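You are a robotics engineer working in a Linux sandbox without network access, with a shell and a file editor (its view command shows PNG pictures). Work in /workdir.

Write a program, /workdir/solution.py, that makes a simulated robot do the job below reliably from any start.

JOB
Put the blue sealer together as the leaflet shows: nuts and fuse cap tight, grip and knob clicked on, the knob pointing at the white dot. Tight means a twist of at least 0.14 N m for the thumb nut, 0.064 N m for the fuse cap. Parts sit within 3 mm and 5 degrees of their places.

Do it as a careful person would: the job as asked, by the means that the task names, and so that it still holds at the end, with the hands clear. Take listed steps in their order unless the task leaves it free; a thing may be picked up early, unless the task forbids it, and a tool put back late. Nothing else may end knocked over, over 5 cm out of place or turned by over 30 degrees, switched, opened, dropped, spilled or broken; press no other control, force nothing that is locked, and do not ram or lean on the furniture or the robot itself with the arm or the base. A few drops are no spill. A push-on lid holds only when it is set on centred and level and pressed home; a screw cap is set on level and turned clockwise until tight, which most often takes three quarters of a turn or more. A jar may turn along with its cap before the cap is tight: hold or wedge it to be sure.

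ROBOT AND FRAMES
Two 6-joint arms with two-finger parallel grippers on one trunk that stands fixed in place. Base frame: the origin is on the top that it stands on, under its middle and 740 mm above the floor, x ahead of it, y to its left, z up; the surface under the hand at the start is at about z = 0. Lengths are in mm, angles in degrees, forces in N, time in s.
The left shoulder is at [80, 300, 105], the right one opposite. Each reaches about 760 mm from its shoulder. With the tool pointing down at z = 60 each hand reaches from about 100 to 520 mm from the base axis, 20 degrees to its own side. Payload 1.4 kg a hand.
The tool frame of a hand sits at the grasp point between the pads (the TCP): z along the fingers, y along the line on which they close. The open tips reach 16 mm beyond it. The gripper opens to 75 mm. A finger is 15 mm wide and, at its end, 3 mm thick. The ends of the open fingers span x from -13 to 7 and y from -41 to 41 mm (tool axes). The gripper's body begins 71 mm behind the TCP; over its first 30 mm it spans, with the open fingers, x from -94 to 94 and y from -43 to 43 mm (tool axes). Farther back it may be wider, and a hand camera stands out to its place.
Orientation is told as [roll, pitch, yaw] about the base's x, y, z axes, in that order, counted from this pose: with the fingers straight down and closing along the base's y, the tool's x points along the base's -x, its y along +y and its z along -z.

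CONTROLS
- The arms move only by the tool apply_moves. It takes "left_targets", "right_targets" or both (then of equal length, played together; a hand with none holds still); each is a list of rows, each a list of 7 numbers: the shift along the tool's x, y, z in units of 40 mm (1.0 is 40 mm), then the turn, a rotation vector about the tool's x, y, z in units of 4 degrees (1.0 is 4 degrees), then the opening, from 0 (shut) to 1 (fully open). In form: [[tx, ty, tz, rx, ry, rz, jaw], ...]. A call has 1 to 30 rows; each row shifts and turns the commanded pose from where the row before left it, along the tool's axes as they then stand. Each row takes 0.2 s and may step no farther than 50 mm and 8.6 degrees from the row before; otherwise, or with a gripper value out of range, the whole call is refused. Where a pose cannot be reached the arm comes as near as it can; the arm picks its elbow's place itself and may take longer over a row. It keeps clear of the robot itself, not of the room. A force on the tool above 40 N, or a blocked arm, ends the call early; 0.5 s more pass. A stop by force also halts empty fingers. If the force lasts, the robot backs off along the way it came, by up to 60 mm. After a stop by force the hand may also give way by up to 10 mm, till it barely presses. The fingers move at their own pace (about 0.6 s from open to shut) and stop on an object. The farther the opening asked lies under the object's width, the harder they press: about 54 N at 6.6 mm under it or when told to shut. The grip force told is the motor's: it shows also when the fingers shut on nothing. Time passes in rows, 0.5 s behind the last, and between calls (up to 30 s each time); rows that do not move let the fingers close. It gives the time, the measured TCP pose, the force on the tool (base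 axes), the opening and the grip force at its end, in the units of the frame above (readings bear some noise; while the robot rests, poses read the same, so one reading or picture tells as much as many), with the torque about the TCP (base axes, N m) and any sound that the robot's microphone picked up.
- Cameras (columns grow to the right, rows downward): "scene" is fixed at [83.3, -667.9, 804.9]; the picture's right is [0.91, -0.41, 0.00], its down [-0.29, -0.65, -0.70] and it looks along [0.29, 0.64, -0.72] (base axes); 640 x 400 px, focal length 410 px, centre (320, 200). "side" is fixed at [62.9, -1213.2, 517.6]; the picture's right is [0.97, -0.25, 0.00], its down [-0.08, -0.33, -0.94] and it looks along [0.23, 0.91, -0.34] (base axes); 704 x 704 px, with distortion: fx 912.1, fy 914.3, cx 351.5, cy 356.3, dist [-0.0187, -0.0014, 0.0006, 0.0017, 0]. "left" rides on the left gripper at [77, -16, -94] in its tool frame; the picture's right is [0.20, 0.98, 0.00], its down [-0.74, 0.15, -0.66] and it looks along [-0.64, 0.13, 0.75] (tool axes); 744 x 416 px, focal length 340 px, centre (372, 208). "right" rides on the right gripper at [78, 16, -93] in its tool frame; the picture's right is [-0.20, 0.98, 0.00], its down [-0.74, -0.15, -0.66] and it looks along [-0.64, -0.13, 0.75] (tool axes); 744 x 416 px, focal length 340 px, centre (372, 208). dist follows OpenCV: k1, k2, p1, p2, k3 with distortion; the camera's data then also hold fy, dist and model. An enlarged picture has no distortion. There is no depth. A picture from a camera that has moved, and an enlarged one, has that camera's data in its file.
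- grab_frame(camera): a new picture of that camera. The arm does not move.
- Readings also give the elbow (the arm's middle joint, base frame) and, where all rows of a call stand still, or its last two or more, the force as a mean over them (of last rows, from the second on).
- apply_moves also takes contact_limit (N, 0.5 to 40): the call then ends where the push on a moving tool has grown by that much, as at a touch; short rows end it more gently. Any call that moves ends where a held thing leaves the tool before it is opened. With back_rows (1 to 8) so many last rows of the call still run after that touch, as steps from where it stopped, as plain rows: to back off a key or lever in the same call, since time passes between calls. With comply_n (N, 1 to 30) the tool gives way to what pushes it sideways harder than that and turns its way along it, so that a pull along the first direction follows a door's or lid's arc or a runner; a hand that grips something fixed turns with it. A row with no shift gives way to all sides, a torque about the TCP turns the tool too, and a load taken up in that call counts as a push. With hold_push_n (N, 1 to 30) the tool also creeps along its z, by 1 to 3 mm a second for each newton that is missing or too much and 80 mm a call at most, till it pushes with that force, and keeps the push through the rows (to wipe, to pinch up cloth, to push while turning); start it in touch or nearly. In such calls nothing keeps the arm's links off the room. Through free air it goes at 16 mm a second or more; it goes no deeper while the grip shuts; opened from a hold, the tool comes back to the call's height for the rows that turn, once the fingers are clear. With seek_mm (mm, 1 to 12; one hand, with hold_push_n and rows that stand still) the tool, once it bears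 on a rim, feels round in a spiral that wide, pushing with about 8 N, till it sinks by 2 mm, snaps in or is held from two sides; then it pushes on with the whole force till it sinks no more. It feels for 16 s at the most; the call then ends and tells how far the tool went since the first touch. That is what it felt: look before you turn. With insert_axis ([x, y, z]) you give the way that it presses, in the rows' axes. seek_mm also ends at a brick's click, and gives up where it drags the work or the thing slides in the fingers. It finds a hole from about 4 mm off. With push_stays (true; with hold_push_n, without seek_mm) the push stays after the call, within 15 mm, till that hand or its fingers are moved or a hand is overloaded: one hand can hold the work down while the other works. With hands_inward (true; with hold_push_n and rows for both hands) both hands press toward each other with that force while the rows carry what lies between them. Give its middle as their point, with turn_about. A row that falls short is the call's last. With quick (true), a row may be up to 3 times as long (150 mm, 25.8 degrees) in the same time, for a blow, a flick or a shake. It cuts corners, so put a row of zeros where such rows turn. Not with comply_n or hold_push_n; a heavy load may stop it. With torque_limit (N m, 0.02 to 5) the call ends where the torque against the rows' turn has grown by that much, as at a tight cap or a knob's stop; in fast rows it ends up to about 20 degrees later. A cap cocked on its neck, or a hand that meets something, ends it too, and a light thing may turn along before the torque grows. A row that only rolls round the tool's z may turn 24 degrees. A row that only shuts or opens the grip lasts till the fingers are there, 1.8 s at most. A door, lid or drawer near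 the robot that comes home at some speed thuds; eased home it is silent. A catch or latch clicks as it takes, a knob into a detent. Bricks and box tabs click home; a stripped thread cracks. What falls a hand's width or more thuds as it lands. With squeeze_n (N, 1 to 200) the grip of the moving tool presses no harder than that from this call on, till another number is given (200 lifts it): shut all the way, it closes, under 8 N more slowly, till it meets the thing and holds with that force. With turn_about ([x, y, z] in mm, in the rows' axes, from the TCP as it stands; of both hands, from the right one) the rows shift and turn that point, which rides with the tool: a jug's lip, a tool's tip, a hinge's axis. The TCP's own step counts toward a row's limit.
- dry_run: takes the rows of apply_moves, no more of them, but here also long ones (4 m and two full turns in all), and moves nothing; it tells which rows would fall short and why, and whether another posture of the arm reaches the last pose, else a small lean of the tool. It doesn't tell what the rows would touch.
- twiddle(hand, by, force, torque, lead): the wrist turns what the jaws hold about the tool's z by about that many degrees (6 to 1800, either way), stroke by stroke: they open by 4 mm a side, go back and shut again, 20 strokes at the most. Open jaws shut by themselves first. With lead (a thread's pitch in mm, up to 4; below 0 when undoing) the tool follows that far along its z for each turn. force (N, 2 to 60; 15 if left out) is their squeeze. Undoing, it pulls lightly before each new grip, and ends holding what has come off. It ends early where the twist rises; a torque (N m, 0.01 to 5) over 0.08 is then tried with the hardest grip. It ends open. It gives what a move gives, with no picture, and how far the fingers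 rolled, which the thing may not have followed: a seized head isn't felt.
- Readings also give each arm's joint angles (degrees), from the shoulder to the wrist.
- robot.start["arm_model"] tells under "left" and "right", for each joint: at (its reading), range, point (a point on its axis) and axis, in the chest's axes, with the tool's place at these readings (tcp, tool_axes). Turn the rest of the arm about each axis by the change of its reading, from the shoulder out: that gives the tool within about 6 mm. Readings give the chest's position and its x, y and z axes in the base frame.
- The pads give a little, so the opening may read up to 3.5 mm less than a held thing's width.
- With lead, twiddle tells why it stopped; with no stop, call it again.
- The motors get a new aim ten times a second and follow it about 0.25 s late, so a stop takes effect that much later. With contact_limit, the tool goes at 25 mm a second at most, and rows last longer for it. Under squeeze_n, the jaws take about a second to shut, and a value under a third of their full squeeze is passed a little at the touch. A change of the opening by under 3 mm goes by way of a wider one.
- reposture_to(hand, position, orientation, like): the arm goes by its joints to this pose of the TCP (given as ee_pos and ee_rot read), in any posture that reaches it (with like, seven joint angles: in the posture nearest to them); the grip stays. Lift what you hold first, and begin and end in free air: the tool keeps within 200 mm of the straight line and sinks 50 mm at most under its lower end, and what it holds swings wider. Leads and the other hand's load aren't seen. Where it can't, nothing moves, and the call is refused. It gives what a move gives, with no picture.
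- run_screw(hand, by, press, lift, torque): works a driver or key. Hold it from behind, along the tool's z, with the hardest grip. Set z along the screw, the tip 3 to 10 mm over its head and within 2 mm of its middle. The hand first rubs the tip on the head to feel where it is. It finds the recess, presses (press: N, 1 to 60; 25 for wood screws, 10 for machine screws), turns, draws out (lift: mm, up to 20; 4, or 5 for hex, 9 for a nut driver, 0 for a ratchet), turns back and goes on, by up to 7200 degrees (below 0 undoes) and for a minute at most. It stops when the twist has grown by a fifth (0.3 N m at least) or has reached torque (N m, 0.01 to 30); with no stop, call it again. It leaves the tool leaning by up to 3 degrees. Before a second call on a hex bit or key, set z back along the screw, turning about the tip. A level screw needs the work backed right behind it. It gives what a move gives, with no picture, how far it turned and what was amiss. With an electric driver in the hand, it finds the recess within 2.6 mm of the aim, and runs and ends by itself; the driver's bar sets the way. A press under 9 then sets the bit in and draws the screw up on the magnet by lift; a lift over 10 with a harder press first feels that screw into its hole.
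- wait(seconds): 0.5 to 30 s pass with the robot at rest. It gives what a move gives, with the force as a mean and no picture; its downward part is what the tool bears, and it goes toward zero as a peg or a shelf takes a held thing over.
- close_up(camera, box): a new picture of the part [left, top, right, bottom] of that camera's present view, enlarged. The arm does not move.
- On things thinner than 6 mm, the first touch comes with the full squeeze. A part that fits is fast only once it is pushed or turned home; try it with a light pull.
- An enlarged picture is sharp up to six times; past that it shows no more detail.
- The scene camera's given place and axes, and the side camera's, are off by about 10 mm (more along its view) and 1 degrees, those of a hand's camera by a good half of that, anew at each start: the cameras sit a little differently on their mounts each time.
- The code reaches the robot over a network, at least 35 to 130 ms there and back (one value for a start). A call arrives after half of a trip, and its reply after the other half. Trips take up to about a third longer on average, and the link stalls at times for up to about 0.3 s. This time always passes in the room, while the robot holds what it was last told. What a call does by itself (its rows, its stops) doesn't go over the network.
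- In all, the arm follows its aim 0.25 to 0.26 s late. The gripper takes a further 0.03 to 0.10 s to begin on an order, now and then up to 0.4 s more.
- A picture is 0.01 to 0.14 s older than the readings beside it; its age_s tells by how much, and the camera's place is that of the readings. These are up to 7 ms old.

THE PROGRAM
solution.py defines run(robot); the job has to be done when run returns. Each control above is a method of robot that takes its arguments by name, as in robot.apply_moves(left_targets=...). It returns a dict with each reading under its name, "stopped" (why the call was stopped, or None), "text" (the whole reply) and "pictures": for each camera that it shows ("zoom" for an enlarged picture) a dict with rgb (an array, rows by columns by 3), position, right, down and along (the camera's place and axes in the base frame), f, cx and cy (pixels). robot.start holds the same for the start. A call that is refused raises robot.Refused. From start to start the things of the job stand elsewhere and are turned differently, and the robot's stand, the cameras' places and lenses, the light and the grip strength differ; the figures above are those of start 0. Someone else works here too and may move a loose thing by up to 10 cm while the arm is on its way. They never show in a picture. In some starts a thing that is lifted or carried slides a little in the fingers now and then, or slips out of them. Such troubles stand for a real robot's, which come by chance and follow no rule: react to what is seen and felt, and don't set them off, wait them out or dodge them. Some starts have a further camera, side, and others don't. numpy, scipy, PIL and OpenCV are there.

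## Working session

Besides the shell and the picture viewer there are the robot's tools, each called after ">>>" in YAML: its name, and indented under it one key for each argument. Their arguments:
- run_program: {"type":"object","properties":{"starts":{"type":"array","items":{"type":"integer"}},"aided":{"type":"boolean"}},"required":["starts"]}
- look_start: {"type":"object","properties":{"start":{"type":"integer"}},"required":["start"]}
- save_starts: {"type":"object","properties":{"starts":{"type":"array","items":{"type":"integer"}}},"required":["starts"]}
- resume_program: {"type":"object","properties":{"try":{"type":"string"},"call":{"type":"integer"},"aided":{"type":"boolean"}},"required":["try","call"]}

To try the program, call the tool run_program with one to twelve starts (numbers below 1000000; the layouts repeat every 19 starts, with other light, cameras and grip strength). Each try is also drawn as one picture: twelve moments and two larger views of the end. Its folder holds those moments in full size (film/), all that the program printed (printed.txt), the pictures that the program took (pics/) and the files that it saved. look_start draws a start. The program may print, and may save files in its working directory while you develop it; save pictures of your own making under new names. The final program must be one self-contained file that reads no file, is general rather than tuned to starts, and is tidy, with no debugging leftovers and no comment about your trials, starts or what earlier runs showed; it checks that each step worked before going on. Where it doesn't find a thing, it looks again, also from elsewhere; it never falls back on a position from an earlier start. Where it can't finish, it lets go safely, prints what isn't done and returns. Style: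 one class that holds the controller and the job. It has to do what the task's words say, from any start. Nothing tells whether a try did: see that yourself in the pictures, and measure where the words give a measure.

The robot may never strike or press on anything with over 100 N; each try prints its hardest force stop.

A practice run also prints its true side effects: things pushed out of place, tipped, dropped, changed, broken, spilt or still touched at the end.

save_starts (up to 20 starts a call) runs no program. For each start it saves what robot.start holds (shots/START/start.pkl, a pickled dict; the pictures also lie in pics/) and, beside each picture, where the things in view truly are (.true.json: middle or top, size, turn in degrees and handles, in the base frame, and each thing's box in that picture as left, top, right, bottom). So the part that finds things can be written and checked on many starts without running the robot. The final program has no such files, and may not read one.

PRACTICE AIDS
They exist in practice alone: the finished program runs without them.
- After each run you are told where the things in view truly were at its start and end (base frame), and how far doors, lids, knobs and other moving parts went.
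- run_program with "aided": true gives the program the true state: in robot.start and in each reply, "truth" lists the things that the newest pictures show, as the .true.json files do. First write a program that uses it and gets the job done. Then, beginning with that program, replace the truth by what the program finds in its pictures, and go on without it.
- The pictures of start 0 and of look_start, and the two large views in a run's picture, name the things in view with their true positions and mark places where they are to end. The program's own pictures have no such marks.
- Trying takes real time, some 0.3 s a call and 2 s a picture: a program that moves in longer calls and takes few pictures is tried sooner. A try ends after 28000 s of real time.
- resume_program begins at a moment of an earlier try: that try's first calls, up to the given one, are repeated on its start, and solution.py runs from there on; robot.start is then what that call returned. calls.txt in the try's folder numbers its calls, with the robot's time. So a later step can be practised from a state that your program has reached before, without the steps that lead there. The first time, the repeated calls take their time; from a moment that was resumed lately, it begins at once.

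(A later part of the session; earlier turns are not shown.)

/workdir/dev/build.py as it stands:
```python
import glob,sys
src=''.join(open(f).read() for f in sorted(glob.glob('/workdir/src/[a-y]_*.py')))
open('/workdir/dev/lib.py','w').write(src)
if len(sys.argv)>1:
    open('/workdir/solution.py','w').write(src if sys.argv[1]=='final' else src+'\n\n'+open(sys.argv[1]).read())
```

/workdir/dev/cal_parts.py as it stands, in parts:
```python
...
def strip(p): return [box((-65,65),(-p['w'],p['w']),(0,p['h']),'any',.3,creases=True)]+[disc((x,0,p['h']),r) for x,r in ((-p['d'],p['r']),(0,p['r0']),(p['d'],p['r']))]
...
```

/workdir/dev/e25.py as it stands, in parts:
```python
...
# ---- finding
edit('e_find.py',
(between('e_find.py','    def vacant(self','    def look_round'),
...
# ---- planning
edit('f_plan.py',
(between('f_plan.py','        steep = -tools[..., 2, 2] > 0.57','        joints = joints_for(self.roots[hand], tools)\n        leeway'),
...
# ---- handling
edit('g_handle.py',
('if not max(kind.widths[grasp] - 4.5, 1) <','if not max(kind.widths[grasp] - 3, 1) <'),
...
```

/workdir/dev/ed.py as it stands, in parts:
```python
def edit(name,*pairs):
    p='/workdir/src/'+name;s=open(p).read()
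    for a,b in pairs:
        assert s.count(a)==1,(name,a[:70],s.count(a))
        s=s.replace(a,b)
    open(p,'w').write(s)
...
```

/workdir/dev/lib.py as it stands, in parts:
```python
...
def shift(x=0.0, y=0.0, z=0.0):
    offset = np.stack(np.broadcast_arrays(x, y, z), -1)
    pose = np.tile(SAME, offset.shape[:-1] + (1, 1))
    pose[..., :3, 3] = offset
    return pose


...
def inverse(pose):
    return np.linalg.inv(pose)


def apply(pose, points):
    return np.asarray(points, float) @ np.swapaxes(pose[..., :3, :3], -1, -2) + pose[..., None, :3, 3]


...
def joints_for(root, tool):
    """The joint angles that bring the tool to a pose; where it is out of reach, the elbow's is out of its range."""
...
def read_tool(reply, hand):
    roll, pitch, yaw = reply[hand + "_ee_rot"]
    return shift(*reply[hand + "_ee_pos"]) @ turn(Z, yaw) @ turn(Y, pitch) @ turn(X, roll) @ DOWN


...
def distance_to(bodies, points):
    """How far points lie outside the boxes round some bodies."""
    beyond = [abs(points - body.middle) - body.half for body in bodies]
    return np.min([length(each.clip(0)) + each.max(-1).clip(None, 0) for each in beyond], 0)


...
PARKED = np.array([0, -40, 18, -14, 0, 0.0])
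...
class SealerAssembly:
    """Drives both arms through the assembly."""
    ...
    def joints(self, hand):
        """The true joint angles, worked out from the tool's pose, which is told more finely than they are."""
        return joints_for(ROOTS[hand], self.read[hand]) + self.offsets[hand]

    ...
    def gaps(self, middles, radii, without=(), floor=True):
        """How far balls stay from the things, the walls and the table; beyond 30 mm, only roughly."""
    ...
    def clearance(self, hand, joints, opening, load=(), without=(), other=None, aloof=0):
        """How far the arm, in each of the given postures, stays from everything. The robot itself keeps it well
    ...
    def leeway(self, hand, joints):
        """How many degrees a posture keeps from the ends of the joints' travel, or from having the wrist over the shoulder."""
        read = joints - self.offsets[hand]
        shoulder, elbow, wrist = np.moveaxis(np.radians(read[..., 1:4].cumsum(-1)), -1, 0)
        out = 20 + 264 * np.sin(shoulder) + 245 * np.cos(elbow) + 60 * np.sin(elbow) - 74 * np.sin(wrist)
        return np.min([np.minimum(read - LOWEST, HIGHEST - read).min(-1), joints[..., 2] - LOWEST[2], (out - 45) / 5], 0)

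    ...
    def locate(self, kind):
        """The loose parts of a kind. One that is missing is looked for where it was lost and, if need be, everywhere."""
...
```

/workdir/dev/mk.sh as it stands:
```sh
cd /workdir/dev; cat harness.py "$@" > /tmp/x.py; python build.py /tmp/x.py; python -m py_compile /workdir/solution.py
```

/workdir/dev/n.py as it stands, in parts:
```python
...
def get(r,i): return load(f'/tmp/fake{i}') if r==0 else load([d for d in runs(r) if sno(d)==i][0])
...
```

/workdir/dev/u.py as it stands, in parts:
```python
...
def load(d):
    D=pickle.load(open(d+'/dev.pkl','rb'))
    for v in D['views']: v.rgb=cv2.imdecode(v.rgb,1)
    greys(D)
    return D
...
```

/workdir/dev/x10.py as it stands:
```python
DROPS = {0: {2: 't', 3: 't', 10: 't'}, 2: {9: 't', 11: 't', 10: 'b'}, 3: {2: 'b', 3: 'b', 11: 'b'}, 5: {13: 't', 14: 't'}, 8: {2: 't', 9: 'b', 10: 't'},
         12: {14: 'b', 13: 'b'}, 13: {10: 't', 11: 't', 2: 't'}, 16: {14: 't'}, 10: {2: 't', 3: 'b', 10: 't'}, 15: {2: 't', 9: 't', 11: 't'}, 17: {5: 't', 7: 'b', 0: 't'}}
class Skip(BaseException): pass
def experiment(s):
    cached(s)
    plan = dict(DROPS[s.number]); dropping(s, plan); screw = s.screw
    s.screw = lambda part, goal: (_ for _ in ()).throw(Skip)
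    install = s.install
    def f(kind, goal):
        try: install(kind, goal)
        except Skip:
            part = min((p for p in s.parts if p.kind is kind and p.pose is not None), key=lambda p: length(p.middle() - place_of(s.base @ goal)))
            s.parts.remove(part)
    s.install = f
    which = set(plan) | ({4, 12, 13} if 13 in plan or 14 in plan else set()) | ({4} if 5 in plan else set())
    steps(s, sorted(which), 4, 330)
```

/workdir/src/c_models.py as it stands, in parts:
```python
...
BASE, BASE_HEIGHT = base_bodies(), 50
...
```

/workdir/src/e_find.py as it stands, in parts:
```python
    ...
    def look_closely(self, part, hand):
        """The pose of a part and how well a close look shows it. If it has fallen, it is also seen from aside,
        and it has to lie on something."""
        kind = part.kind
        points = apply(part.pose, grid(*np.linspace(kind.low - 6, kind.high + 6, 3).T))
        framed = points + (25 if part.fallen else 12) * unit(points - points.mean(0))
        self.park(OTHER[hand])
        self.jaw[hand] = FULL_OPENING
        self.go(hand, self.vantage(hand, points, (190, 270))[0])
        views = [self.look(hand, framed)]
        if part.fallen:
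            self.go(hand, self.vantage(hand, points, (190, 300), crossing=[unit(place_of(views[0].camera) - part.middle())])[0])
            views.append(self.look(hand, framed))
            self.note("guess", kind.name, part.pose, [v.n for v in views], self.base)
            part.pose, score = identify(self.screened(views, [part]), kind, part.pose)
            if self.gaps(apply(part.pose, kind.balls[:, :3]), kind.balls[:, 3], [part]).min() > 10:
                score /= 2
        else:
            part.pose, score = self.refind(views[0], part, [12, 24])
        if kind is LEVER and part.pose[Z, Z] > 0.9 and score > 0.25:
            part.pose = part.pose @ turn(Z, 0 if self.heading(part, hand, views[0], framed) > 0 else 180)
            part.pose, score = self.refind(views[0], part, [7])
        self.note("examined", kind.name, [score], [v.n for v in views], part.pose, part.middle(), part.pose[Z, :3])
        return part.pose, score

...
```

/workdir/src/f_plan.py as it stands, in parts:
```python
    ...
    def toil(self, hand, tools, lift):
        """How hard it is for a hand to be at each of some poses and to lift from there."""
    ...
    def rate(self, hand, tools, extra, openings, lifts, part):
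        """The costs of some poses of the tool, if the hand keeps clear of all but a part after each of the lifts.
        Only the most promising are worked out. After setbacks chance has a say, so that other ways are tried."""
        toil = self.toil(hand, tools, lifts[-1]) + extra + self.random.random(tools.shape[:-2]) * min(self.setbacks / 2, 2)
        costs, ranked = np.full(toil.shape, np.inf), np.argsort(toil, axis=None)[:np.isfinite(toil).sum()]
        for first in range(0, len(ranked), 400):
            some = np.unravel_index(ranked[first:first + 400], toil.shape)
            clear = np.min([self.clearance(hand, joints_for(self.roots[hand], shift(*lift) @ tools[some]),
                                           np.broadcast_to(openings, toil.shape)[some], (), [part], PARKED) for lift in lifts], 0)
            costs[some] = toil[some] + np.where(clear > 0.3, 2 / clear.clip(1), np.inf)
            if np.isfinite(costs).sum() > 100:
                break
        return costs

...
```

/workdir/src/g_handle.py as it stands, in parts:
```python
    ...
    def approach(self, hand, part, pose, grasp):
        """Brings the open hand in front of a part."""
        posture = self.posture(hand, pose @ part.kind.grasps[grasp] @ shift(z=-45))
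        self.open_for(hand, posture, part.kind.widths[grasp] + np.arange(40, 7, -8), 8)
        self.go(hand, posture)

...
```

```bash
cd /workdir/dev; export OMP_NUM_THREADS=1; python - <<'E'
from n import *
D=get(26,2)
for i in (146,155):
    name,k,r=D['log'][i-1];print(name,len(k.get('left_targets',[])),r['left_joint angles'],r['left_ee_pos'],r['left_ee_rot']);print(r['text'][-420:] if 'reach' in r['text'][-420:] else r['text'][:420])
    print([l[2]['left_joint angles'] for l in D['log'][i-6:i-1] if 'left_joint angles' in l[2]][-1])
E
```

```text
apply_moves 11 [-16.2, -36.5, 0.0, 144.1, 40.2, 86.8, 5.3] [261.1, 344.4, 74.2] [-6.6, -31.8, 22.5]
time: 341.1
left_ee_pos: [261.1, 344.4, 74.2]
left_ee_rot: [-6.6, -31.8, 22.5]
left_wrist_force: [0.1, -1.3, 1.0]
left_torque: [0.04, 0.0, 0.02]
left_grip_width: 47.8
left_grasp_force: 0.0
left_joint angles: [-16.2, -36.5, 0.0, 144.1, 40.2, 86.8, 5.3]
left_elbow: [-73.0, 263.1, 313.5]
left hand out of reach, approached as far as the arm can: row 10 (row 10: the arm would meet the robot's body; short by 12.0 mm and 8.
[17.7, 14.1, 0.0, 94.9, 75.3, 124.1, 86.2]
apply_moves 13 [-16.8, -38.3, 0.0, 146.9, 38.1, 87.3, 7.7] [258.2, 345.9, 66.9] [-7.7, -32.7, 25.9]
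time: 356.1
left_ee_pos: [258.2, 345.9, 66.9]
left_ee_rot: [-7.7, -32.7, 25.9]
left_wrist_force: [0.3, -1.3, -0.9]
left_torque: [0.01, -0.02, 0.03]
left_grip_width: 50.0
left_grasp_force: 0.1
left_joint angles: [-16.8, -38.3, 0.0, 146.9, 38.1, 87.3, 7.7]
left_elbow: [-77.0, 256.6, 311.0]
left hand out of reach, approached as far as the arm can: row 12 (row 12: the arm would meet the robot's body; short by 8.0 mm and 
[16.8, 9.2, 0.0, 101.5, 76.2, 128.3, 106.8]
```

```bash
cd /workdir/dev; export OMP_NUM_THREADS=1; cat rebuild.py | head -20; python - <<'E'
from n import *
import os
class R: pass
for f in sorted(glob.glob('/workdir/runs/02[0-6]*/dev.pkl')):
    D=pickle.load(open(f,'rb'))
    r=R();r.start=D['start'];s=SealerAssembly(r);s.offsets,s.roots=D['offsets'],D['roots'];s.limits=np.array([(-900,-900,-100),(900,900,900.)])
    for i,(name,k,rep) in enumerate(D['log']):
        ks=[x for x in rep if 'out of reach' in x]
        if ks:
            h=ks[0].split()[0];s.read[h]=read_tool(rep,h);j=s.joints(h)
            print(f.split('/')[-2],i,h,np.round(j),'clear',s.clearance(h,j,rep[h+'_grip_width'],other=PARKED).round(),'lee',s.leeway(h,j).round(),str(rep[ks[0]])[12:70])
E
```

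```text
"""a controller in the state of a run's end of survey (from dev.pkl), for offline searches"""
from n import *
class R:
    class Refused(Exception): pass
def rebuilt(D):
    r=R();r.start=D['start'];s=SealerAssembly(r)
    s.offsets,s.roots,s.mount,s.base,s.limits=D['offsets'],D['roots'],D['mount'],D['base'],D['limits'].copy()
    s.fixtures=[({2:LEAFLET,6:BOARD}[len(b)],p) for b,p in D['fixtures']]
    return s
def survey_views(D):
    end=min(n[0] for n in D['notes'] if n[2]=='examined')-2
    views=[v for v in D['views'] if v.n<end and v.focal<400 and len(v.blockers)]
    for v in views:
        if v.rgb.ndim==1: v.rgb=cv2.imdecode(v.rgb,1)
    return views
020_start13 2 right [  1.  27. -23.  -8.  -2.   2.] clear [74.] lee 0.0 : joint 4 at its end (1 is at the shoulder); short by 5.0 
020_start16 231 left [-44. -20.  43. -14.  13. -30.] clear [-13.] lee 9.0 12: the arm would meet the robot's body; short by 4.0 mm a
021_start13 2 right [  1.  27. -23.  -8.  -2.   2.] clear [74.] lee 0.0 : joint 4 at its end (1 is at the shoulder); short by 5.0 
021_start13 146 left [-77.  42. -27. -16. -11.  90.] clear [-8.] lee 17.0 : the arm would meet the robot's body; short by 6.0 mm and
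021_start13 147 left [-77.  41. -25. -17. -11.  90.] clear [-6.] lee 18.0 : the arm would meet the robot's body; short by 6.0 mm and
021_start9 234 left [ 50. -42.  63. -64.   1.   7.] clear [-18.] lee 19.0 23: the arm would meet the robot's body; short by 20.0 mm 
021_start9 240 left [ 31. -57.  72. -47.  28.  35.] clear [-30.] lee 8.0 : the arm would meet the robot's body; short by 8.0 mm and
021_start9 242 left [ 31. -57.  71. -46.  28.  36.] clear [-29.] lee 8.0 : the arm would meet the robot's body; short by 7.0 mm and
021_start9 244 left [ 31. -57.  71. -46.  28.  36.] clear [-29.] lee 8.0 : the arm would meet the robot's body; short by 6.0 mm and
021_start9 429 left [  3. -38. -17. -10.  26.  46.] clear [76.] lee -7.0 : joint 4 at its end (1 is at the shoulder); short by 14.0
022_start26 382 left [-44. -15. -65. -10.  14.  55.] clear [64.] lee -7.0 19: the arm can't take that pose from this posture; short 
022_start26 435 left [175. -12. -40. 153.   9. 160.] clear [14.] lee -156.0 24: the arm can't take that pose from this posture; short 
025_start13 3 right [  1.  27. -23.  -8.  -2.   2.] clear [74.] lee 0.0 : joint 4 at its end (1 is at the shoulder); short by 5.0 
025_start5 167 left [-38. -44.  67. -30.  19. -60.] clear [-24.] lee 10.0 : the arm would meet the robot's body; short by 7.0 mm and
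025_start5 170 left [-39. -44.  64. -27.  19. -58.] clear [-20.] lee 10.0 : the arm would meet the robot's body; short by 6.0 mm and
026_start13 3 right [  1.  27. -23.  -8.  -2.   2.] clear [74.] lee 0.0 : joint 4 at its end (1 is at the shoulder); short by 5.0 
026_start2 145 left [ 15. -36.  55. -48.  -3.   4.] clear [-5.] lee 22.0 10: the arm would meet the robot's body; short by 12.0 mm 
026_start2 148 left [ 16. -39.  54. -45.  -3.   3.] clear [-11.] lee 20.0 : the arm would meet the robot's body; short by 7.0 mm and
026_start2 154 left [ 16. -38.  58. -50.  -2.   6.] clear [-6.] lee 21.0 12: the arm would meet the robot's body; short by 8.0 mm a
026_start2 156 left [ 16. -39.  58. -49.  -2.   6.] clear [-8.] lee 20.0 : the arm would meet the robot's body; short by 3.0 mm and
026_start2 157 left [ 16. -39.  58. -49.  -2.   6.] clear [-8.] lee 20.0 : the arm would meet the robot's body; short by 13.0 mm an
```

```bash
cd /workdir/dev; export OMP_NUM_THREADS=1; python - <<'E'
from ed import edit
edit('g_handle.py',
('''        """Brings the open hand in front of a part."""
        posture = self.posture(hand, pose @ part.kind.grasps[grasp] @ shift(z=-45))
''','''        """Brings the open hand in front of a part, or above it where there is no room in front."""
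        tools = shift(z=np.array([0, 10, 22])) @ pose @ part.kind.grasps[grasp] @ shift(z=np.array([-45, -30, -15]))
        postures = np.array([self.posture(hand, tool) for tool in tools])
        posture = postures[self.clearance(hand, postures, part.kind.widths[grasp] + 8, (), [part]).clip(None, 3).argmax()]
'''))
edit('f_plan.py',
('''if the hand keeps clear of all but a part after each of the lifts.
        Only the most promising are worked out. After setbacks chance has a say, so that other ways are tried."""''',
'''if the hand keeps clear of all but a part after each of the lifts and when
        drawn back. Only the most promising are worked out. After setbacks chance has a say, so that other ways are tried."""'''),
('''            clear = np.min([self.clearance(hand, joints_for(self.roots[hand], shift(*lift) @ tools[some]),
                                           np.broadcast_to(openings, toil.shape)[some], (), [part], PARKED) for lift in lifts], 0)
''','''            stations = [shift(*lift) @ tools[some] for lift in lifts] + [shift(*lifts[0]) @ tools[some] @ shift(z=-24)]
            clear = np.min([self.clearance(hand, joints_for(self.roots[hand], poses), np.broadcast_to(openings, toil.shape)[some],
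                                           (), [part], PARKED) for poses in stations], 0)
'''))
edit('e_find.py',
('''            if self.gaps(apply(part.pose, kind.balls[:, :3]), kind.balls[:, 3], [part]).min() > 10:
''','''            balls = apply(part.pose, kind.balls[:, :3])
            if self.gaps(balls, kind.balls[:, 3], [part]).min() > 10 or distance_to(BASE[:2], apply(inverse(self.base), balls)).min() < -3:
'''),
("and it has to lie on something.","and it has to lie on something, not in it."))
E
python build.py; cat p1.py p2.py; sed -n '1,58p' ../src/c_models.py | grep -n "BASE =" -A4
```

```text
from u import *
def ideal(i):
    D=start(i)
    class R: start=D
    s=SealerAssembly(R);s.base=true_base(i);T=truth(i);by=s.base[1,3]
    s.limits=np.array([(-200,-600,0),(700,by+385,800.)])
    s.fixtures=[(LEAFLET,shift(510,by-10)@LEANING)]
    s.joints=lambda h:PARKED
    for p in s.parts:
        ts=[t for t in T if t['name']==p.kind.name]
        if not ts: continue
        t=ts[0];T.remove(t);k=p.kind;p.pose=shift(*t['centre'][:2])@turn(Z,t['yaw']+(90 if k is PIN else 0))@(shift(-18) if k is PIN else SAME)@k.rests[0]
        if k is PIN: p.pose=shift(z=t['centre'][2]-7)@p.pose
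        if k is ELEMENT: s.fixtures.append((BOARD,levelled(p.pose,0)@shift(0,-35)@turn(Z,0)));p.pose=shift(z=14)@p.pose
    room=pickle.load(open("room.pkl","rb"))
    if i in room: l,w,b=room[i];s.fixtures=[(LEAFLET,l),(BOARD,b)];s.limits[1,1]=w
    b=s.board
    next(p for p in s.parts if p.kind is FUSE).pose=b@shift(-60,-30,8)
    return s
if __name__=='__main__':
  for i in map(int,sys.argv[1:]):
    s=ideal(i);out=[];t0=time.time()
    for kind,goal in STEPS:
        txt=kind.name.split()[-1]+':'
        for n in range(3):
            p=s.plan([p for p in s.parts if p.kind is kind],goal)
            if p is None: txt+='FAIL';break
            tool=p.start@kind.grasps[p.grasp]
            txt+=f"{p.hand[0]}{np.degrees(np.arccos(-tool[2,2].clip(-1,1))):.0f}/{p.cost:.0f}{'H' if p.passing else ''}{'r' if kind.rough[p.grasp] else ''} "
            if p.final: break
            p.part.pose=p.end
        if kind.twist:
            try:
                h,t=s.strokes(s.base@goal@shift(z=kind.high[2]-3.5),kind.width);txt+=f"S{len(t)}/{np.degrees(np.arccos(-t[:,2,2].clip(-1,1))).max():.0f}"
            except Setback: txt+='NOSTROKE'
        s.parts.remove(p.part if p else [q for q in s.parts if q.kind is kind][0]);s.sealer=s.sealer+placed(kind.bodies,goal);out.append(txt.strip())
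    print(i,round(time.time()-t0),' '.join(out))
from p1 import *
import os
def tl(p): return np.degrees(np.arccos(np.clip(p,-1,1)))
for i in map(int,sys.argv[1:]):
  for step in eval(os.environ.get("ST","(2,7,9,10,11,13,14)")):
    kind,goal=STEPS[step];out=[];t0=time.time()
    for ri,rest in enumerate(kind.rests):
      if ri==0: continue
      for rep in range(2):
        s=ideal(i);s.random=np.random.default_rng(step*10+ri*3+rep);del s.parts[:step];s.set_done(list(range(step)))
        part=s.parts[0];s.parts=[p for p in s.parts if p is part or p.kind is not kind]
        while 1:
            part.pose=shift(*(place_of(s.base)[:2]+s.random.normal(size=2)*110-[60,0]))@turn(Z,s.random.uniform(0,360))@rest
            if s.gaps(apply(part.pose,kind.balls[:,:3]),kind.balls[:,3],[part],False).min()>3 and part.pose[0,3]>120: break
        txt=f"t{tl(rest[2,2]):.0f}:"
        for n in range(5):
            p=s.plan([part],goal)
            if p is None: txt+=f"FAIL(gap {s.gaps(apply(part.pose,kind.balls[:,:3]),kind.balls[:,3],[part],False).min():.0f})";break
            txt+=f"{p.hand[0]}{tl(-(p.start@kind.grasps[p.grasp])[2,2]):.0f}>{tl(-(p.end@kind.grasps[p.grasp])[2,2]):.0f}{'F' if p.final else '@%.0f'%tl(p.end[2,2])}/{p.cost:.0f} "
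            if p.final: break
            rel,rs,_=max(kind.stopovers,key=lambda so:abs(so[0][2,2]-p.end[2,2])*-1 if kind is not PIN else -abs(so[0][2,0]-p.end[2,0]))
            e=p.end if kind.long or abs(p.end[2,2])>.999 else p.end@turn(Z,np.degrees(np.arctan2(-p.end[Z,Y],-p.end[Z,X])))
            part.pose=levelled(e@inverse(rel),0)@rs
        out.append(txt.strip())
    print(i,kind.name.split()[-1],round(time.time()-t0),' | '.join(out),flush=True)
```

```bash
cd /workdir/dev; export OMP_NUM_THREADS=1; mkdir -p /tmp/old; cp *.py room.pkl /tmp/old/; cat src_026/[a-h]_*.py > /tmp/old/lib.py; L="0 1 2 3 4 5 6 7 8 9 10 11 12 13 14 15 16 17 18"; (cd /tmp/old; timeout 500 python p1.py $L > /tmp/p_old.txt) & timeout 500 python p1.py $L > /tmp/p_new.txt; wait; python - <<'E'
import re
for a,b in zip(open('/tmp/p_old.txt'),open('/tmp/p_new.txt')):
    A,B=(re.split(r' (?=[a-z]+:)',x.strip()) for x in (a,b))
    print(A[0],'|',B[0],[(x,y.split(':')[1]) for x,y in zip(A[1:],B[1:]) if x!=y or 'FAIL' in y])
E
```

```text
(no output)
```

```bash
cd /workdir/dev; export OMP_NUM_THREADS=1; L="0 3 4 7 9 12 14 18"; (cd /tmp/old; timeout 420 python -u p1.py $L > /tmp/p_old.txt) & timeout 420 python -u p1.py $L > /tmp/p_new.txt; wait; python - <<'E'
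import re
for a,b in zip(open('/tmp/p_old.txt'),open('/tmp/p_new.txt')):
    A,B=(re.split(r' (?=[a-z]+:)',x.strip()) for x in (a,b))
    print(A[0],'|',B[0],[(x,y.split(':')[1]) for x,y in zip(A[1:],B[1:]) if x!=y or 'FAIL' in y])
E
```

```text
0 75 | 0 109 [('strip:r20/10 l0/3', 'r20/10r l0/3')]
3 42 | 3 52 [('grip:l20/3', 'r10/5 l10/2')]
4 62 | 4 69 []
7 72 | 7 103 [('pin:l27/9 r13/4', 'l27/9 l13/4')]
9 40 | 9 46 [('strip:FAIL', 'FAIL')]
```

```bash
cd /workdir/dev; export OMP_NUM_THREADS=1; python - <<'E'
s=open('x10.py').read()
s="""DROPS = {0: {2: 't', 3: 't'}, 2: {9: 't', 2: 't'}, 3: {2: 'b', 3: 'b'}, 5: {2: 't', 9: 't'}, 8: {2: 't', 10: 't'},
         12: {2: 'b', 9: 'b'}, 13: {10: 't', 2: 't'}, 10: {2: 't', 3: 'b'}, 15: {2: 't', 9: 't'}}
"""+s[s.index('class Skip'):]
s=s.replace("    which = set(plan)","""    locate = s.locate
    def g(kind):
        parts = locate(kind); return [p for p in parts if p.grasp is not None] or parts
    s.locate = g
    which = set(plan)""").replace("4, 330","6, 420")
open('x10.py','w').write(s)
E
sh mk.sh drops.py x10.py; cp -r ../src src_027
```

```text
(no output)
```

>>> run_program:
  starts: [0,2,3,5,8,12,13,10,15]
  aided: true

```text
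start 0: the program ran to its end; ended at 592 s after 192 calls; force stops 0; side effects: none; picture: runs/027_start0/film.png
truly, at the start (base frame, mm): sealer base middle [333.0, 37.0, 45.0], turned -91.0 degrees; insulating bar middle [208.0, 308.0, 7.0], turned -57.0 degrees; heating element middle [378.0, 318.0, 18.0], turned -91.0 degrees; strip cover middle [542.0, 327.0, 8.0], turned -136.0 degrees; clamp strip middle [582.0, -291.0, 4.0], turned -111.0 degrees; clamp strip middle [474.0, -270.0, 4.0], turned 87.0 degrees; fuse middle [314.0, 379.0, 24.0], turned 89.0 degrees; pressure arm middle [117.0, 42.0, 23.0], turned -91.0 degrees; hinge pin middle [204.0, 144.0, 7.0], turned 135.0 degrees; thumb nut middle [259.0, -174.0, 9.0], turned -91.0 degrees; thumb nut middle [176.0, -105.0, 9.0], turned 105.0 degrees; thumb nut middle [450.0, -107.0, 9.0], turned 159.0 degrees; thumb nut middle [422.0, -195.0, 9.0], turned -112.0 degrees; fuse cap middle [232.0, -365.0, 11.0], turned -101.0 degrees; timer knob middle [421.0, -273.0, 9.0], turned -80.0 degrees; palm grip middle [245.0, -238.0, 13.0], turned 89.0 degrees
truly, at the end (base frame, mm): sealer base middle [333.0, 37.0, 45.0], turned -91.0 degrees; insulating bar middle [208.0, 308.0, 7.0], turned -57.0 degrees; heating element middle [378.0, 318.0, 18.0], turned -91.0 degrees; strip cover middle [542.0, 327.0, 8.0], turned -136.0 degrees; clamp strip middle [582.0, -291.0, 4.0], turned -111.0 degrees; clamp strip middle [474.0, -270.0, 4.0], turned 87.0 degrees; fuse middle [314.0, 379.0, 24.0], turned 89.0 degrees; pressure arm middle [117.0, 42.0, 23.0], turned -91.0 degrees; hinge pin middle [204.0, 144.0, 7.0], turned 135.0 degrees; thumb nut middle [259.0, -174.0, 9.0],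 turned -91.0 degrees; thumb nut middle [54.0, -146.0, 9.0], turned -139.0 degrees; thumb nut middle [450.0, -107.0, 9.0], turned 159.0 degrees; thumb nut middle [356.0, -35.0, 80.0], turned 116.0 degrees; fuse cap middle [232.0, -365.0, 11.0], turned -101.0 degrees; timer knob middle [421.0, -273.0, 9.0], turned -80.0 degrees; palm grip middle [245.0, -238.0, 13.0], turned 89.0 degrees
Setback: the thumb nut slipped out of the right hand
== thumb nut True 167 48
Setback: the thumb nut slipped out of the left hand
== thumb nut None 592 263
sim 592 cpu 316 real 1416 {'apply_moves': 437, 'reposture_to': 1, 'grab_frame': 41, 'close_up': 41} calls 192

start 2: the program ran to its end; ended at 875 s after 215 calls; force stops 0; side effects: none; picture: runs/027_start2/film.png
truly, at the start (base frame, mm): sealer base middle [370.0, 42.0, 45.0], turned -97.0 degrees; insulating bar middle [119.0, 36.0, 7.0], turned 68.0 degrees; heating element middle [396.0, 312.0, 18.0], turned -94.0 degrees; strip cover middle [559.0, 311.0, 8.0], turned -13.0 degrees; clamp strip middle [407.0, -263.0, 4.0], turned -91.0 degrees; clamp strip middle [522.0, -276.0, 4.0], turned -21.0 degrees; fuse middle [336.0, 377.0, 24.0], turned 86.0 degrees; pressure arm middle [236.0, 53.0, 23.0], turned -91.0 degrees; hinge pin middle [534.0, 222.0, 8.0], turned -98.0 degrees; thumb nut middle [160.0, -88.0, 9.0], turned 57.0 degrees; thumb nut middle [311.0, -198.0, 9.0], turned -15.0 degrees; thumb nut middle [420.0, -151.0, 9.0], turned -134.0 degrees; thumb nut middle [244.0, -132.0, 9.0], turned 107.0 degrees; fuse cap middle [309.0, -264.0, 11.0], turned 58.0 degrees; timer knob middle [325.0, -317.0, 9.0], turned 101.0 degrees; palm grip middle [252.0, -275.0, 13.0], turned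 87.0 degrees
truly, at the end (base frame, mm): sealer base middle [370.0, 42.0, 45.0], turned -97.0 degrees; insulating bar middle [119.0, 36.0, 7.0], turned 68.0 degrees; heating element middle [396.0, 312.0, 18.0], turned -94.0 degrees; strip cover middle [559.0, 311.0, 8.0], turned -13.0 degrees; clamp strip middle [407.0, -263.0, 4.0], turned -91.0 degrees; clamp strip middle [522.0, -276.0, 4.0], turned -21.0 degrees; pressure arm middle [236.0, 53.0, 23.0], turned -91.0 degrees; hinge pin middle [534.0, 222.0, 8.0], turned -98.0 degrees; thumb nut middle [160.0, -88.0, 9.0], turned 57.0 degrees; thumb nut middle [311.0, -198.0, 9.0], turned -15.0 degrees; thumb nut middle [420.0, -151.0, 9.0], turned -134.0 degrees; thumb nut middle [286.0, -93.0, 10.0], turned 73.0 degrees; fuse cap middle [309.0, -264.0, 11.0], turned 58.0 degrees; timer knob middle [325.0, -317.0, 9.0], turned 101.0 degrees; palm grip middle [252.0, -275.0, 13.0], turned 87.0 degrees; sealer leaflet middle [585.0, 8.0, 133.0], turned -86.0 degrees
Setback: the thumb nut slipped out of the right hand
Setback: the thumb nut is not where it was
Setback: the thumb nut is not where it was
Setback: the thumb nut is not where it was
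Setback: the thumb nut is not where it was
Setback: the thumb nut is not where it was
== thumb nut False 449 339
Setback: the fuse slipped out of the left hand
== fuse None 875 208
sim 875 cpu 551 real 1942 {'apply_moves': 580, 'reposture_to': 1, 'grab_frame': 47, 'close_up': 64} calls 215

start 3: the program ran to its end; ended at 495 s after 208 calls; force stops 0; side effects: none; picture: runs/027_start3/film.png
truly, at the start (base frame, mm): sealer base middle [412.0, 316.0, 45.0], turned -88.0 degrees; insulating bar middle [118.0, 454.0, 7.0], turned -104.0 degrees; heating element middle [308.0, 614.0, 18.0], turned -89.0 degrees; strip cover middle [446.0, 581.0, 8.0], turned 91.0 degrees; clamp strip middle [555.0, 6.0, 4.0], turned 175.0 degrees; clamp strip middle [458.0, 24.0, 4.0], turned -85.0 degrees; fuse middle [241.0, 673.0, 24.0], turned 91.0 degrees; pressure arm middle [265.0, 296.0, 23.0], turned -95.0 degrees; hinge pin middle [533.0, 644.0, 7.0], turned -10.0 degrees; thumb nut middle [124.0, 197.0, 9.0], turned -95.0 degrees; thumb nut middle [388.0, 20.0, 9.0], turned 76.0 degrees; thumb nut middle [302.0, 121.0, 9.0], turned 101.0 degrees; thumb nut middle [294.0, 33.0, 9.0], turned 70.0 degrees; fuse cap middle [187.0, 14.0, 11.0], turned -59.0 degrees; timer knob middle [333.0, -18.0, 9.0], turned 7.0 degrees; palm grip middle [98.0, 102.0, 13.0], turned -27.0 degrees
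truly, at the end (base frame, mm): sealer base middle [412.0, 316.0, 45.0], turned -88.0 degrees; insulating bar middle [118.0, 454.0, 7.0], turned -104.0 degrees; heating element middle [308.0, 614.0, 18.0], turned -89.0 degrees; strip cover middle [446.0, 581.0, 8.0], turned 91.0 degrees; clamp strip middle [555.0, 6.0, 4.0], turned 175.0 degrees; clamp strip middle [458.0, 24.0, 4.0], turned -85.0 degrees; fuse middle [241.0, 673.0, 24.0], turned 91.0 degrees; pressure arm middle [265.0, 296.0, 23.0], turned -95.0 degrees; hinge pin middle [533.0, 644.0, 7.0], turned -10.0 degrees; thumb nut middle [124.0, 197.0, 9.0], turned -95.0 degrees; thumb nut middle [388.0, 20.0, 9.0], turned 76.0 degrees; thumb nut middle [433.0, 429.0, 80.0], turned -31.0 degrees; thumb nut middle [438.0, 245.0, 80.0], turned -145.0 degrees; fuse cap middle [187.0, 14.0, 11.0], turned -59.0 degrees; timer knob middle [333.0, -18.0, 9.0], turned 7.0 degrees; palm grip middle [98.0, 102.0, 13.0], turned -27.0 degrees
Setback: the thumb nut slipped out of the left hand
== thumb nut True 197 63
Setback: the thumb nut slipped out of the left hand
Setback: the thumb nut is not where it was
== thumb nut True 494 147
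sim 494 cpu 214 real 1190 {'apply_moves': 374, 'reposture_to': 1, 'grab_frame': 40, 'close_up': 42} calls 208

start 5: the program ran to its end; ended at 914 s after 269 calls; force stops 0; side effects: ss fuse on the floor; picture: runs/027_start5/film.png
truly, at the start (base frame, mm): sealer base middle [409.0, 231.0, 45.0], turned -90.0 degrees; insulating bar middle [60.0, 463.0, 7.0], turned -107.0 degrees; heating element middle [392.0, 503.0, 18.0], turned -93.0 degrees; strip cover middle [574.0, 512.0, 8.0], turned 54.0 degrees; clamp strip middle [403.0, -23.0, 4.0], turned -89.0 degrees; clamp strip middle [553.0, -106.0, 4.0], turned 29.0 degrees; pressure arm middle [220.0, 190.0, 23.0], turned -91.0 degrees; hinge pin middle [143.0, 248.0, 7.0], turned 125.0 degrees; thumb nut middle [284.0, 72.0, 9.0], turned 107.0 degrees; thumb nut middle [293.0, -29.0, 9.0], turned 70.0 degrees; thumb nut middle [327.0, 49.0, 9.0], turned -178.0 degrees; thumb nut middle [267.0, 122.0, 9.0], turned -127.0 degrees; fuse cap middle [173.0, -74.0, 11.0], turned 77.0 degrees; timer knob middle [381.0, -129.0, 9.0], turned -2.0 degrees; palm grip middle [228.0, -15.0, 13.0], turned -63.0 degrees; black divider middle [393.0, -267.0, 20.0], turned -90.0 degrees
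truly, at the end (base frame, mm): sealer base middle [409.0, 231.0, 45.0], turned -90.0 degrees; insulating bar middle [60.0, 463.0, 7.0], turned -107.0 degrees; heating element middle [392.0, 502.0, 18.0], turned -93.0 degrees; strip cover middle [574.0, 512.0, 8.0], turned 54.0 degrees; clamp strip middle [403.0, -23.0, 4.0], turned -89.0 degrees; clamp strip middle [553.0, -106.0, 4.0], turned 29.0 degrees; pressure arm middle [220.0, 190.0, 23.0], turned -91.0 degrees; hinge pin middle [143.0, 248.0, 7.0], turned 125.0 degrees; thumb nut middle [284.0, 72.0, 9.0], turned 107.0 degrees; thumb nut middle [293.0, -29.0, 9.0], turned 70.0 degrees; thumb nut middle [439.0, 73.0, 10.0], turned -127.0 degrees; thumb nut middle [267.0, 122.0, 9.0], turned -127.0 degrees; fuse cap middle [173.0, -74.0, 11.0], turned 77.0 degrees; timer knob middle [381.0, -129.0, 9.0], turned -2.0 degrees; palm grip middle [228.0, -15.0, 13.0], turned -63.0 degrees; cream divider middle [273.0, -267.0, 20.0], turned -90.0 degrees
Setback: the thumb nut slipped out of the left hand
== thumb nut None 485 276
Setback: the fuse slipped out of the left hand
== fuse None 914 206
sim 914 cpu 487 real 1895 {'apply_moves': 635, 'reposture_to': 1, 'grab_frame': 67, 'close_up': 53} calls 269

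start 8: the program ran to its end; ended at 628 s after 277 calls; force stops 0; side effects: none; picture: runs/027_start8/film.png
truly, at the start (base frame, mm): sealer base middle [404.0, 235.0, 45.0], turned -93.0 degrees; insulating bar middle [150.0, 476.0, 7.0], turned 59.0 degrees; heating element middle [405.0, 511.0, 18.0], turned -89.0 degrees; strip cover middle [524.0, 559.0, 8.0], turned 116.0 degrees; clamp strip middle [168.0, 113.0, 4.0], turned 74.0 degrees; clamp strip middle [560.0, -91.0, 4.0], turned -131.0 degrees; fuse middle [339.0, 570.0, 24.0], turned 91.0 degrees; pressure arm middle [244.0, 340.0, 23.0], turned 97.0 degrees; hinge pin middle [325.0, 450.0, 16.0], turned 2.0 degrees; thumb nut middle [289.0, 136.0, 9.0], turned -133.0 degrees; thumb nut middle [348.0, -85.0, 9.0], turned 83.0 degrees; thumb nut middle [278.0, -1.0, 9.0], turned 155.0 degrees; thumb nut middle [434.0, -37.0, 9.0], turned -32.0 degrees; fuse cap middle [304.0, -119.0, 11.0], turned -163.0 degrees; timer knob middle [400.0, -132.0, 9.0], turned 110.0 degrees; palm grip middle [165.0, -15.0, 13.0], turned -175.0 degrees
truly, at the end (base frame, mm): sealer base middle [404.0, 235.0, 45.0], turned -93.0 degrees; insulating bar middle [150.0, 476.0, 7.0], turned 59.0 degrees; heating element middle [405.0, 511.0, 18.0], turned -89.0 degrees; strip cover middle [524.0, 559.0, 8.0], turned 116.0 degrees; clamp strip middle [168.0, 113.0, 4.0], turned 74.0 degrees; clamp strip middle [560.0, -91.0, 4.0], turned -131.0 degrees; fuse middle [339.0, 570.0, 24.0], turned 91.0 degrees; pressure arm middle [244.0, 340.0, 23.0], turned 97.0 degrees; hinge pin middle [325.0, 450.0, 16.0], turned 2.0 degrees; thumb nut middle [424.0, 162.0, 80.0], turned 30.0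 degrees; thumb nut middle [348.0, -85.0, 9.0], turned 83.0 degrees; thumb nut middle [278.0, -1.0, 9.0], turned 155.0 degrees; thumb nut middle [434.0, -37.0, 9.0], turned -32.0 degrees; fuse cap middle [304.0, -119.0, 11.0], turned -163.0 degrees; timer knob middle [364.0, 202.0, 59.0], turned -92.0 degrees; palm grip middle [165.0, -15.0, 13.0], turned -175.0 degrees
Setback: the thumb nut slipped out of the left hand
== thumb nut True 240 97
Setback: the timer knob slipped out of the left hand
== timer knob True 627 160
sim 627 cpu 262 real 1407 {'apply_moves': 515, 'reposture_to': 1, 'grab_frame': 40, 'close_up': 46} calls 277

start 12: the program ran to its end; ended at 475 s after 234 calls; force stops 0; side effects: none; picture: runs/027_start12/film.png
truly, at the start (base frame, mm): sealer base middle [399.0, 227.0, 45.0], turned -92.0 degrees; insulating bar middle [55.0, 449.0, 7.0], turned -111.0 degrees; heating element middle [362.0, 506.0, 18.0], turned -78.0 degrees; strip cover middle [443.0, 500.0, 8.0], turned -91.0 degrees; clamp strip middle [416.0, -139.0, 4.0], turned -177.0 degrees; clamp strip middle [437.0, -24.0, 4.0], turned 77.0 degrees; fuse middle [286.0, 551.0, 24.0], turned 102.0 degrees; pressure arm middle [152.0, 269.0, 23.0], turned 91.0 degrees; hinge pin middle [190.0, 505.0, 7.0], turned 42.0 degrees; thumb nut middle [253.0, 116.0, 9.0], turned 81.0 degrees; thumb nut middle [201.0, 41.0, 9.0], turned 96.0 degrees; thumb nut middle [372.0, 37.0, 9.0], turned 114.0 degrees; thumb nut middle [277.0, -8.0, 9.0], turned -178.0 degrees; fuse cap middle [240.0, -50.0, 11.0], turned 47.0 degrees; timer knob middle [312.0, -57.0, 9.0], turned -39.0 degrees; palm grip middle [128.0, 20.0, 13.0], turned -77.0 degrees
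truly, at the end (base frame, mm): sealer base middle [399.0, 227.0, 45.0], turned -92.0 degrees; insulating bar middle [55.0, 449.0, 7.0], turned -111.0 degrees; heating element middle [362.0, 506.0, 18.0], turned -78.0 degrees; strip cover middle [443.0, 500.0, 8.0], turned -91.0 degrees; clamp strip middle [416.0, -139.0, 4.0], turned -177.0 degrees; clamp strip middle [437.0, -24.0, 4.0], turned 77.0 degrees; fuse middle [363.0, 306.0, 66.0], turned 29.0 degrees; pressure arm middle [152.0, 269.0, 23.0], turned 91.0 degrees; hinge pin middle [190.0, 505.0, 7.0], turned 42.0 degrees; thumb nut middle [253.0, 116.0, 9.0], turned 81.0 degrees; thumb nut middle [420.0, 154.0, 80.0], turned -101.0 degrees; thumb nut middle [372.0, 37.0, 9.0], turned 114.0 degrees; thumb nut middle [277.0, -8.0, 9.0], turned -178.0 degrees; fuse cap middle [240.0, -50.0, 11.0], turned 47.0 degrees; timer knob middle [312.0, -57.0, 9.0], turned -39.0 degrees; palm grip middle [128.0, 20.0, 13.0], turned -77.0 degrees
Setback: the thumb nut slipped out of the left hand
== thumb nut True 174 54
Setback: the fuse slipped out of the left hand
== fuse True 474 134
sim 474 cpu 192 real 1138 {'apply_moves': 365, 'reposture_to': 1, 'grab_frame': 62, 'close_up': 57} calls 234

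start 13: the program ran to its end; ended at 705 s after 266 calls; force stops 0; side effects: none; picture: runs/027_start13/film.png
truly, at the start (base frame, mm): sealer base middle [361.0, 134.0, 45.0], turned -90.0 degrees; insulating bar middle [481.0, 240.0, 7.0], turned 94.0 degrees; heating element middle [385.0, 399.0, 18.0], turned -91.0 degrees; strip cover middle [542.0, 403.0, 8.0], turned 165.0 degrees; clamp strip middle [404.0, -100.0, 4.0], turned -87.0 degrees; clamp strip middle [526.0, -221.0, 4.0], turned 145.0 degrees; fuse middle [321.0, 460.0, 24.0], turned 89.0 degrees; pressure arm middle [137.0, 48.0, 23.0], turned 85.0 degrees; hinge pin middle [232.0, 362.0, 7.0], turned 35.0 degrees; thumb nut middle [255.0, 41.0, 9.0], turned -176.0 degrees; thumb nut middle [224.0, -3.0, 9.0], turned -140.0 degrees; thumb nut middle [356.0, -46.0, 9.0], turned 90.0 degrees; thumb nut middle [290.0, -97.0, 9.0], turned 62.0 degrees; fuse cap middle [95.0, -155.0, 11.0], turned -24.0 degrees; timer knob middle [473.0, -101.0, 9.0], turned -18.0 degrees; palm grip middle [212.0, -138.0, 13.0], turned -11.0 degrees
truly, at the end (base frame, mm): sealer base middle [361.0, 134.0, 45.0], turned -90.0 degrees; insulating bar middle [481.0, 240.0, 7.0], turned 94.0 degrees; heating element middle [385.0, 399.0, 18.0], turned -91.0 degrees; strip cover middle [542.0, 403.0, 8.0], turned 165.0 degrees; clamp strip middle [404.0, -100.0, 4.0], turned -87.0 degrees; clamp strip middle [526.0, -221.0, 4.0], turned 145.0 degrees; fuse middle [321.0, 460.0, 24.0], turned 89.0 degrees; pressure arm middle [137.0, 48.0, 23.0], turned 85.0 degrees; hinge pin middle [232.0, 362.0, 7.0], turned 35.0 degrees; thumb nut middle [255.0, 41.0, 9.0], turned -176.0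 degrees; thumb nut middle [386.0, 62.0, 80.0], turned -116.0 degrees; thumb nut middle [356.0, -46.0, 9.0], turned 90.0 degrees; thumb nut middle [290.0, -97.0, 9.0], turned 62.0 degrees; fuse cap middle [95.0, -155.0, 11.0], turned -24.0 degrees; timer knob middle [323.0, 99.0, 59.0], turned -90.0 degrees; palm grip middle [212.0, -138.0, 13.0], turned -11.0 degrees
Setback: the thumb nut slipped out of the left hand
Setback: a pose is out of reach
== thumb nut True 314 257
Setback: the timer knob slipped out of the right hand
Setback: the timer knob is not where it was
== timer knob True 705 195
sim 705 cpu 457 real 1768 {'apply_moves': 526, 'reposture_to': 1, 'grab_frame': 44, 'close_up': 59} calls 266

start 10: the program ran to its end; ended at 499 s after 208 calls; force stops 0; side effects: none; picture: runs/027_start10/film.png
truly, at the start (base frame, mm): sealer base middle [386.0, 220.0, 45.0], turned -88.0 degrees; insulating bar middle [170.0, 451.0, 7.0], turned -100.0 degrees; heating element middle [372.0, 503.0, 18.0], turned -91.0 degrees; strip cover middle [617.0, 476.0, 8.0], turned 165.0 degrees; clamp strip middle [390.0, -28.0, 4.0], turned -91.0 degrees; clamp strip middle [462.0, -57.0, 4.0], turned -81.0 degrees; fuse middle [308.0, 564.0, 24.0], turned 89.0 degrees; pressure arm middle [192.0, 219.0, 23.0], turned -93.0 degrees; hinge pin middle [455.0, 436.0, 7.0], turned 106.0 degrees; thumb nut middle [289.0, 148.0, 9.0], turned -8.0 degrees; thumb nut middle [287.0, 77.0, 9.0], turned -93.0 degrees; thumb nut middle [311.0, 33.0, 9.0], turned 88.0 degrees; thumb nut middle [333.0, -8.0, 9.0], turned 70.0 degrees; fuse cap middle [248.0, -18.0, 11.0], turned 117.0 degrees; timer knob middle [345.0, -72.0, 9.0], turned 168.0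 degrees; palm grip middle [112.0, -2.0, 13.0], turned 140.0 degrees
truly, at the end (base frame, mm): sealer base middle [386.0, 221.0, 45.0], turned -88.0 degrees; insulating bar middle [170.0, 451.0, 7.0], turned -100.0 degrees; heating element middle [372.0, 503.0, 18.0], turned -91.0 degrees; strip cover middle [617.0, 476.0, 8.0], turned 165.0 degrees; clamp strip middle [390.0, -28.0, 4.0], turned -91.0 degrees; clamp strip middle [462.0, -57.0, 4.0], turned -81.0 degrees; fuse middle [308.0, 564.0, 24.0], turned 89.0 degrees; pressure arm middle [191.0, 219.0, 23.0], turned -93.0 degrees; hinge pin middle [478.0, 396.0, 7.0], turned 87.0 degrees; thumb nut middle [288.0, 162.0, 9.0], turned -3.0 degrees; thumb nut middle [413.0, 149.0, 80.0], turned 165.0 degrees; thumb nut middle [406.0, 333.0, 80.0], turned 135.0 degrees; thumb nut middle [333.0, -8.0, 9.0], turned 70.0 degrees; fuse cap middle [248.0, -18.0, 11.0], turned 117.0 degrees; timer knob middle [345.0, -72.0, 9.0], turned 168.0 degrees; palm grip middle [112.0, -2.0, 13.0], turned 140.0 degrees
Setback: the thumb nut slipped out of the left hand
== thumb nut True 269 100
Setback: the thumb nut slipped out of the left hand
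== thumb nut True 498 133
sim 498 cpu 238 real 1241 {'apply_moves': 369, 'reposture_to': 1, 'grab_frame': 37, 'close_up': 42} calls 208

start 15: the program ran to its end; ended at 503 s after 221 calls; force stops 0; side effects: none; picture: runs/027_start15/film.png
truly, at the start (base frame, mm): sealer base middle [408.0, 214.0, 45.0], turned -88.0 degrees; insulating bar middle [128.0, 473.0, 7.0], turned -93.0 degrees; heating element middle [406.0, 501.0, 18.0], turned -98.0 degrees; strip cover middle [529.0, 553.0, 8.0], turned 51.0 degrees; clamp strip middle [422.0, -31.0, 4.0], turned -94.0 degrees; clamp strip middle [582.0, -61.0, 4.0], turned 68.0 degrees; fuse middle [349.0, 569.0, 24.0], turned 82.0 degrees; pressure arm middle [234.0, 262.0, 23.0], turned -82.0 degrees; hinge pin middle [304.0, 614.0, 7.0], turned -65.0 degrees; thumb nut middle [276.0, 69.0, 9.0], turned 135.0 degrees; thumb nut middle [250.0, 12.0, 9.0], turned 118.0 degrees; thumb nut middle [315.0, 15.0, 9.0], turned 89.0 degrees; thumb nut middle [289.0, -48.0, 9.0], turned 76.0 degrees; fuse cap middle [348.0, -116.0, 11.0], turned 113.0 degrees; timer knob middle [370.0, -64.0, 9.0], turned -112.0 degrees; palm grip middle [210.0, -83.0, 13.0], turned 83.0 degrees
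truly, at the end (base frame, mm): sealer base middle [408.0, 214.0, 45.0], turned -88.0 degrees; insulating bar middle [118.0, 472.0, 7.0], turned -95.0 degrees; heating element middle [406.0, 501.0, 18.0], turned -98.0 degrees; strip cover middle [529.0, 553.0, 8.0], turned 51.0 degrees; clamp strip middle [422.0, -31.0, 4.0], turned -94.0 degrees; clamp strip middle [582.0, -61.0, 4.0], turned 68.0 degrees; fuse middle [366.0, 290.0, 66.0], turned 133.0 degrees; pressure arm middle [234.0, 262.0, 23.0], turned -83.0 degrees; hinge pin middle [304.0, 614.0, 7.0], turned -65.0 degrees; thumb nut middle [275.0, 69.0, 9.0], turned 135.0 degrees; thumb nut middle [435.0, 143.0, 80.0], turned -120.0 degrees; thumb nut middle [315.0, 15.0, 9.0], turned 89.0 degrees; thumb nut middle [289.0, -50.0, 9.0], turned 77.0 degrees; fuse cap middle [348.0, -116.0, 11.0], turned 113.0 degrees; timer knob middle [370.0, -64.0, 9.0], turned -112.0 degrees; palm grip middle [210.0, -83.0, 13.0], turned 83.0 degrees
Setback: the thumb nut slipped out of the left hand
Setback: a pose is out of reach
== thumb nut True 387 197
Setback: the fuse slipped out of the left hand
== fuse True 502 32
sim 502 cpu 235 real 1247 {'apply_moves': 372, 'reposture_to': 1, 'grab_frame': 46, 'close_up': 52} calls 221
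```

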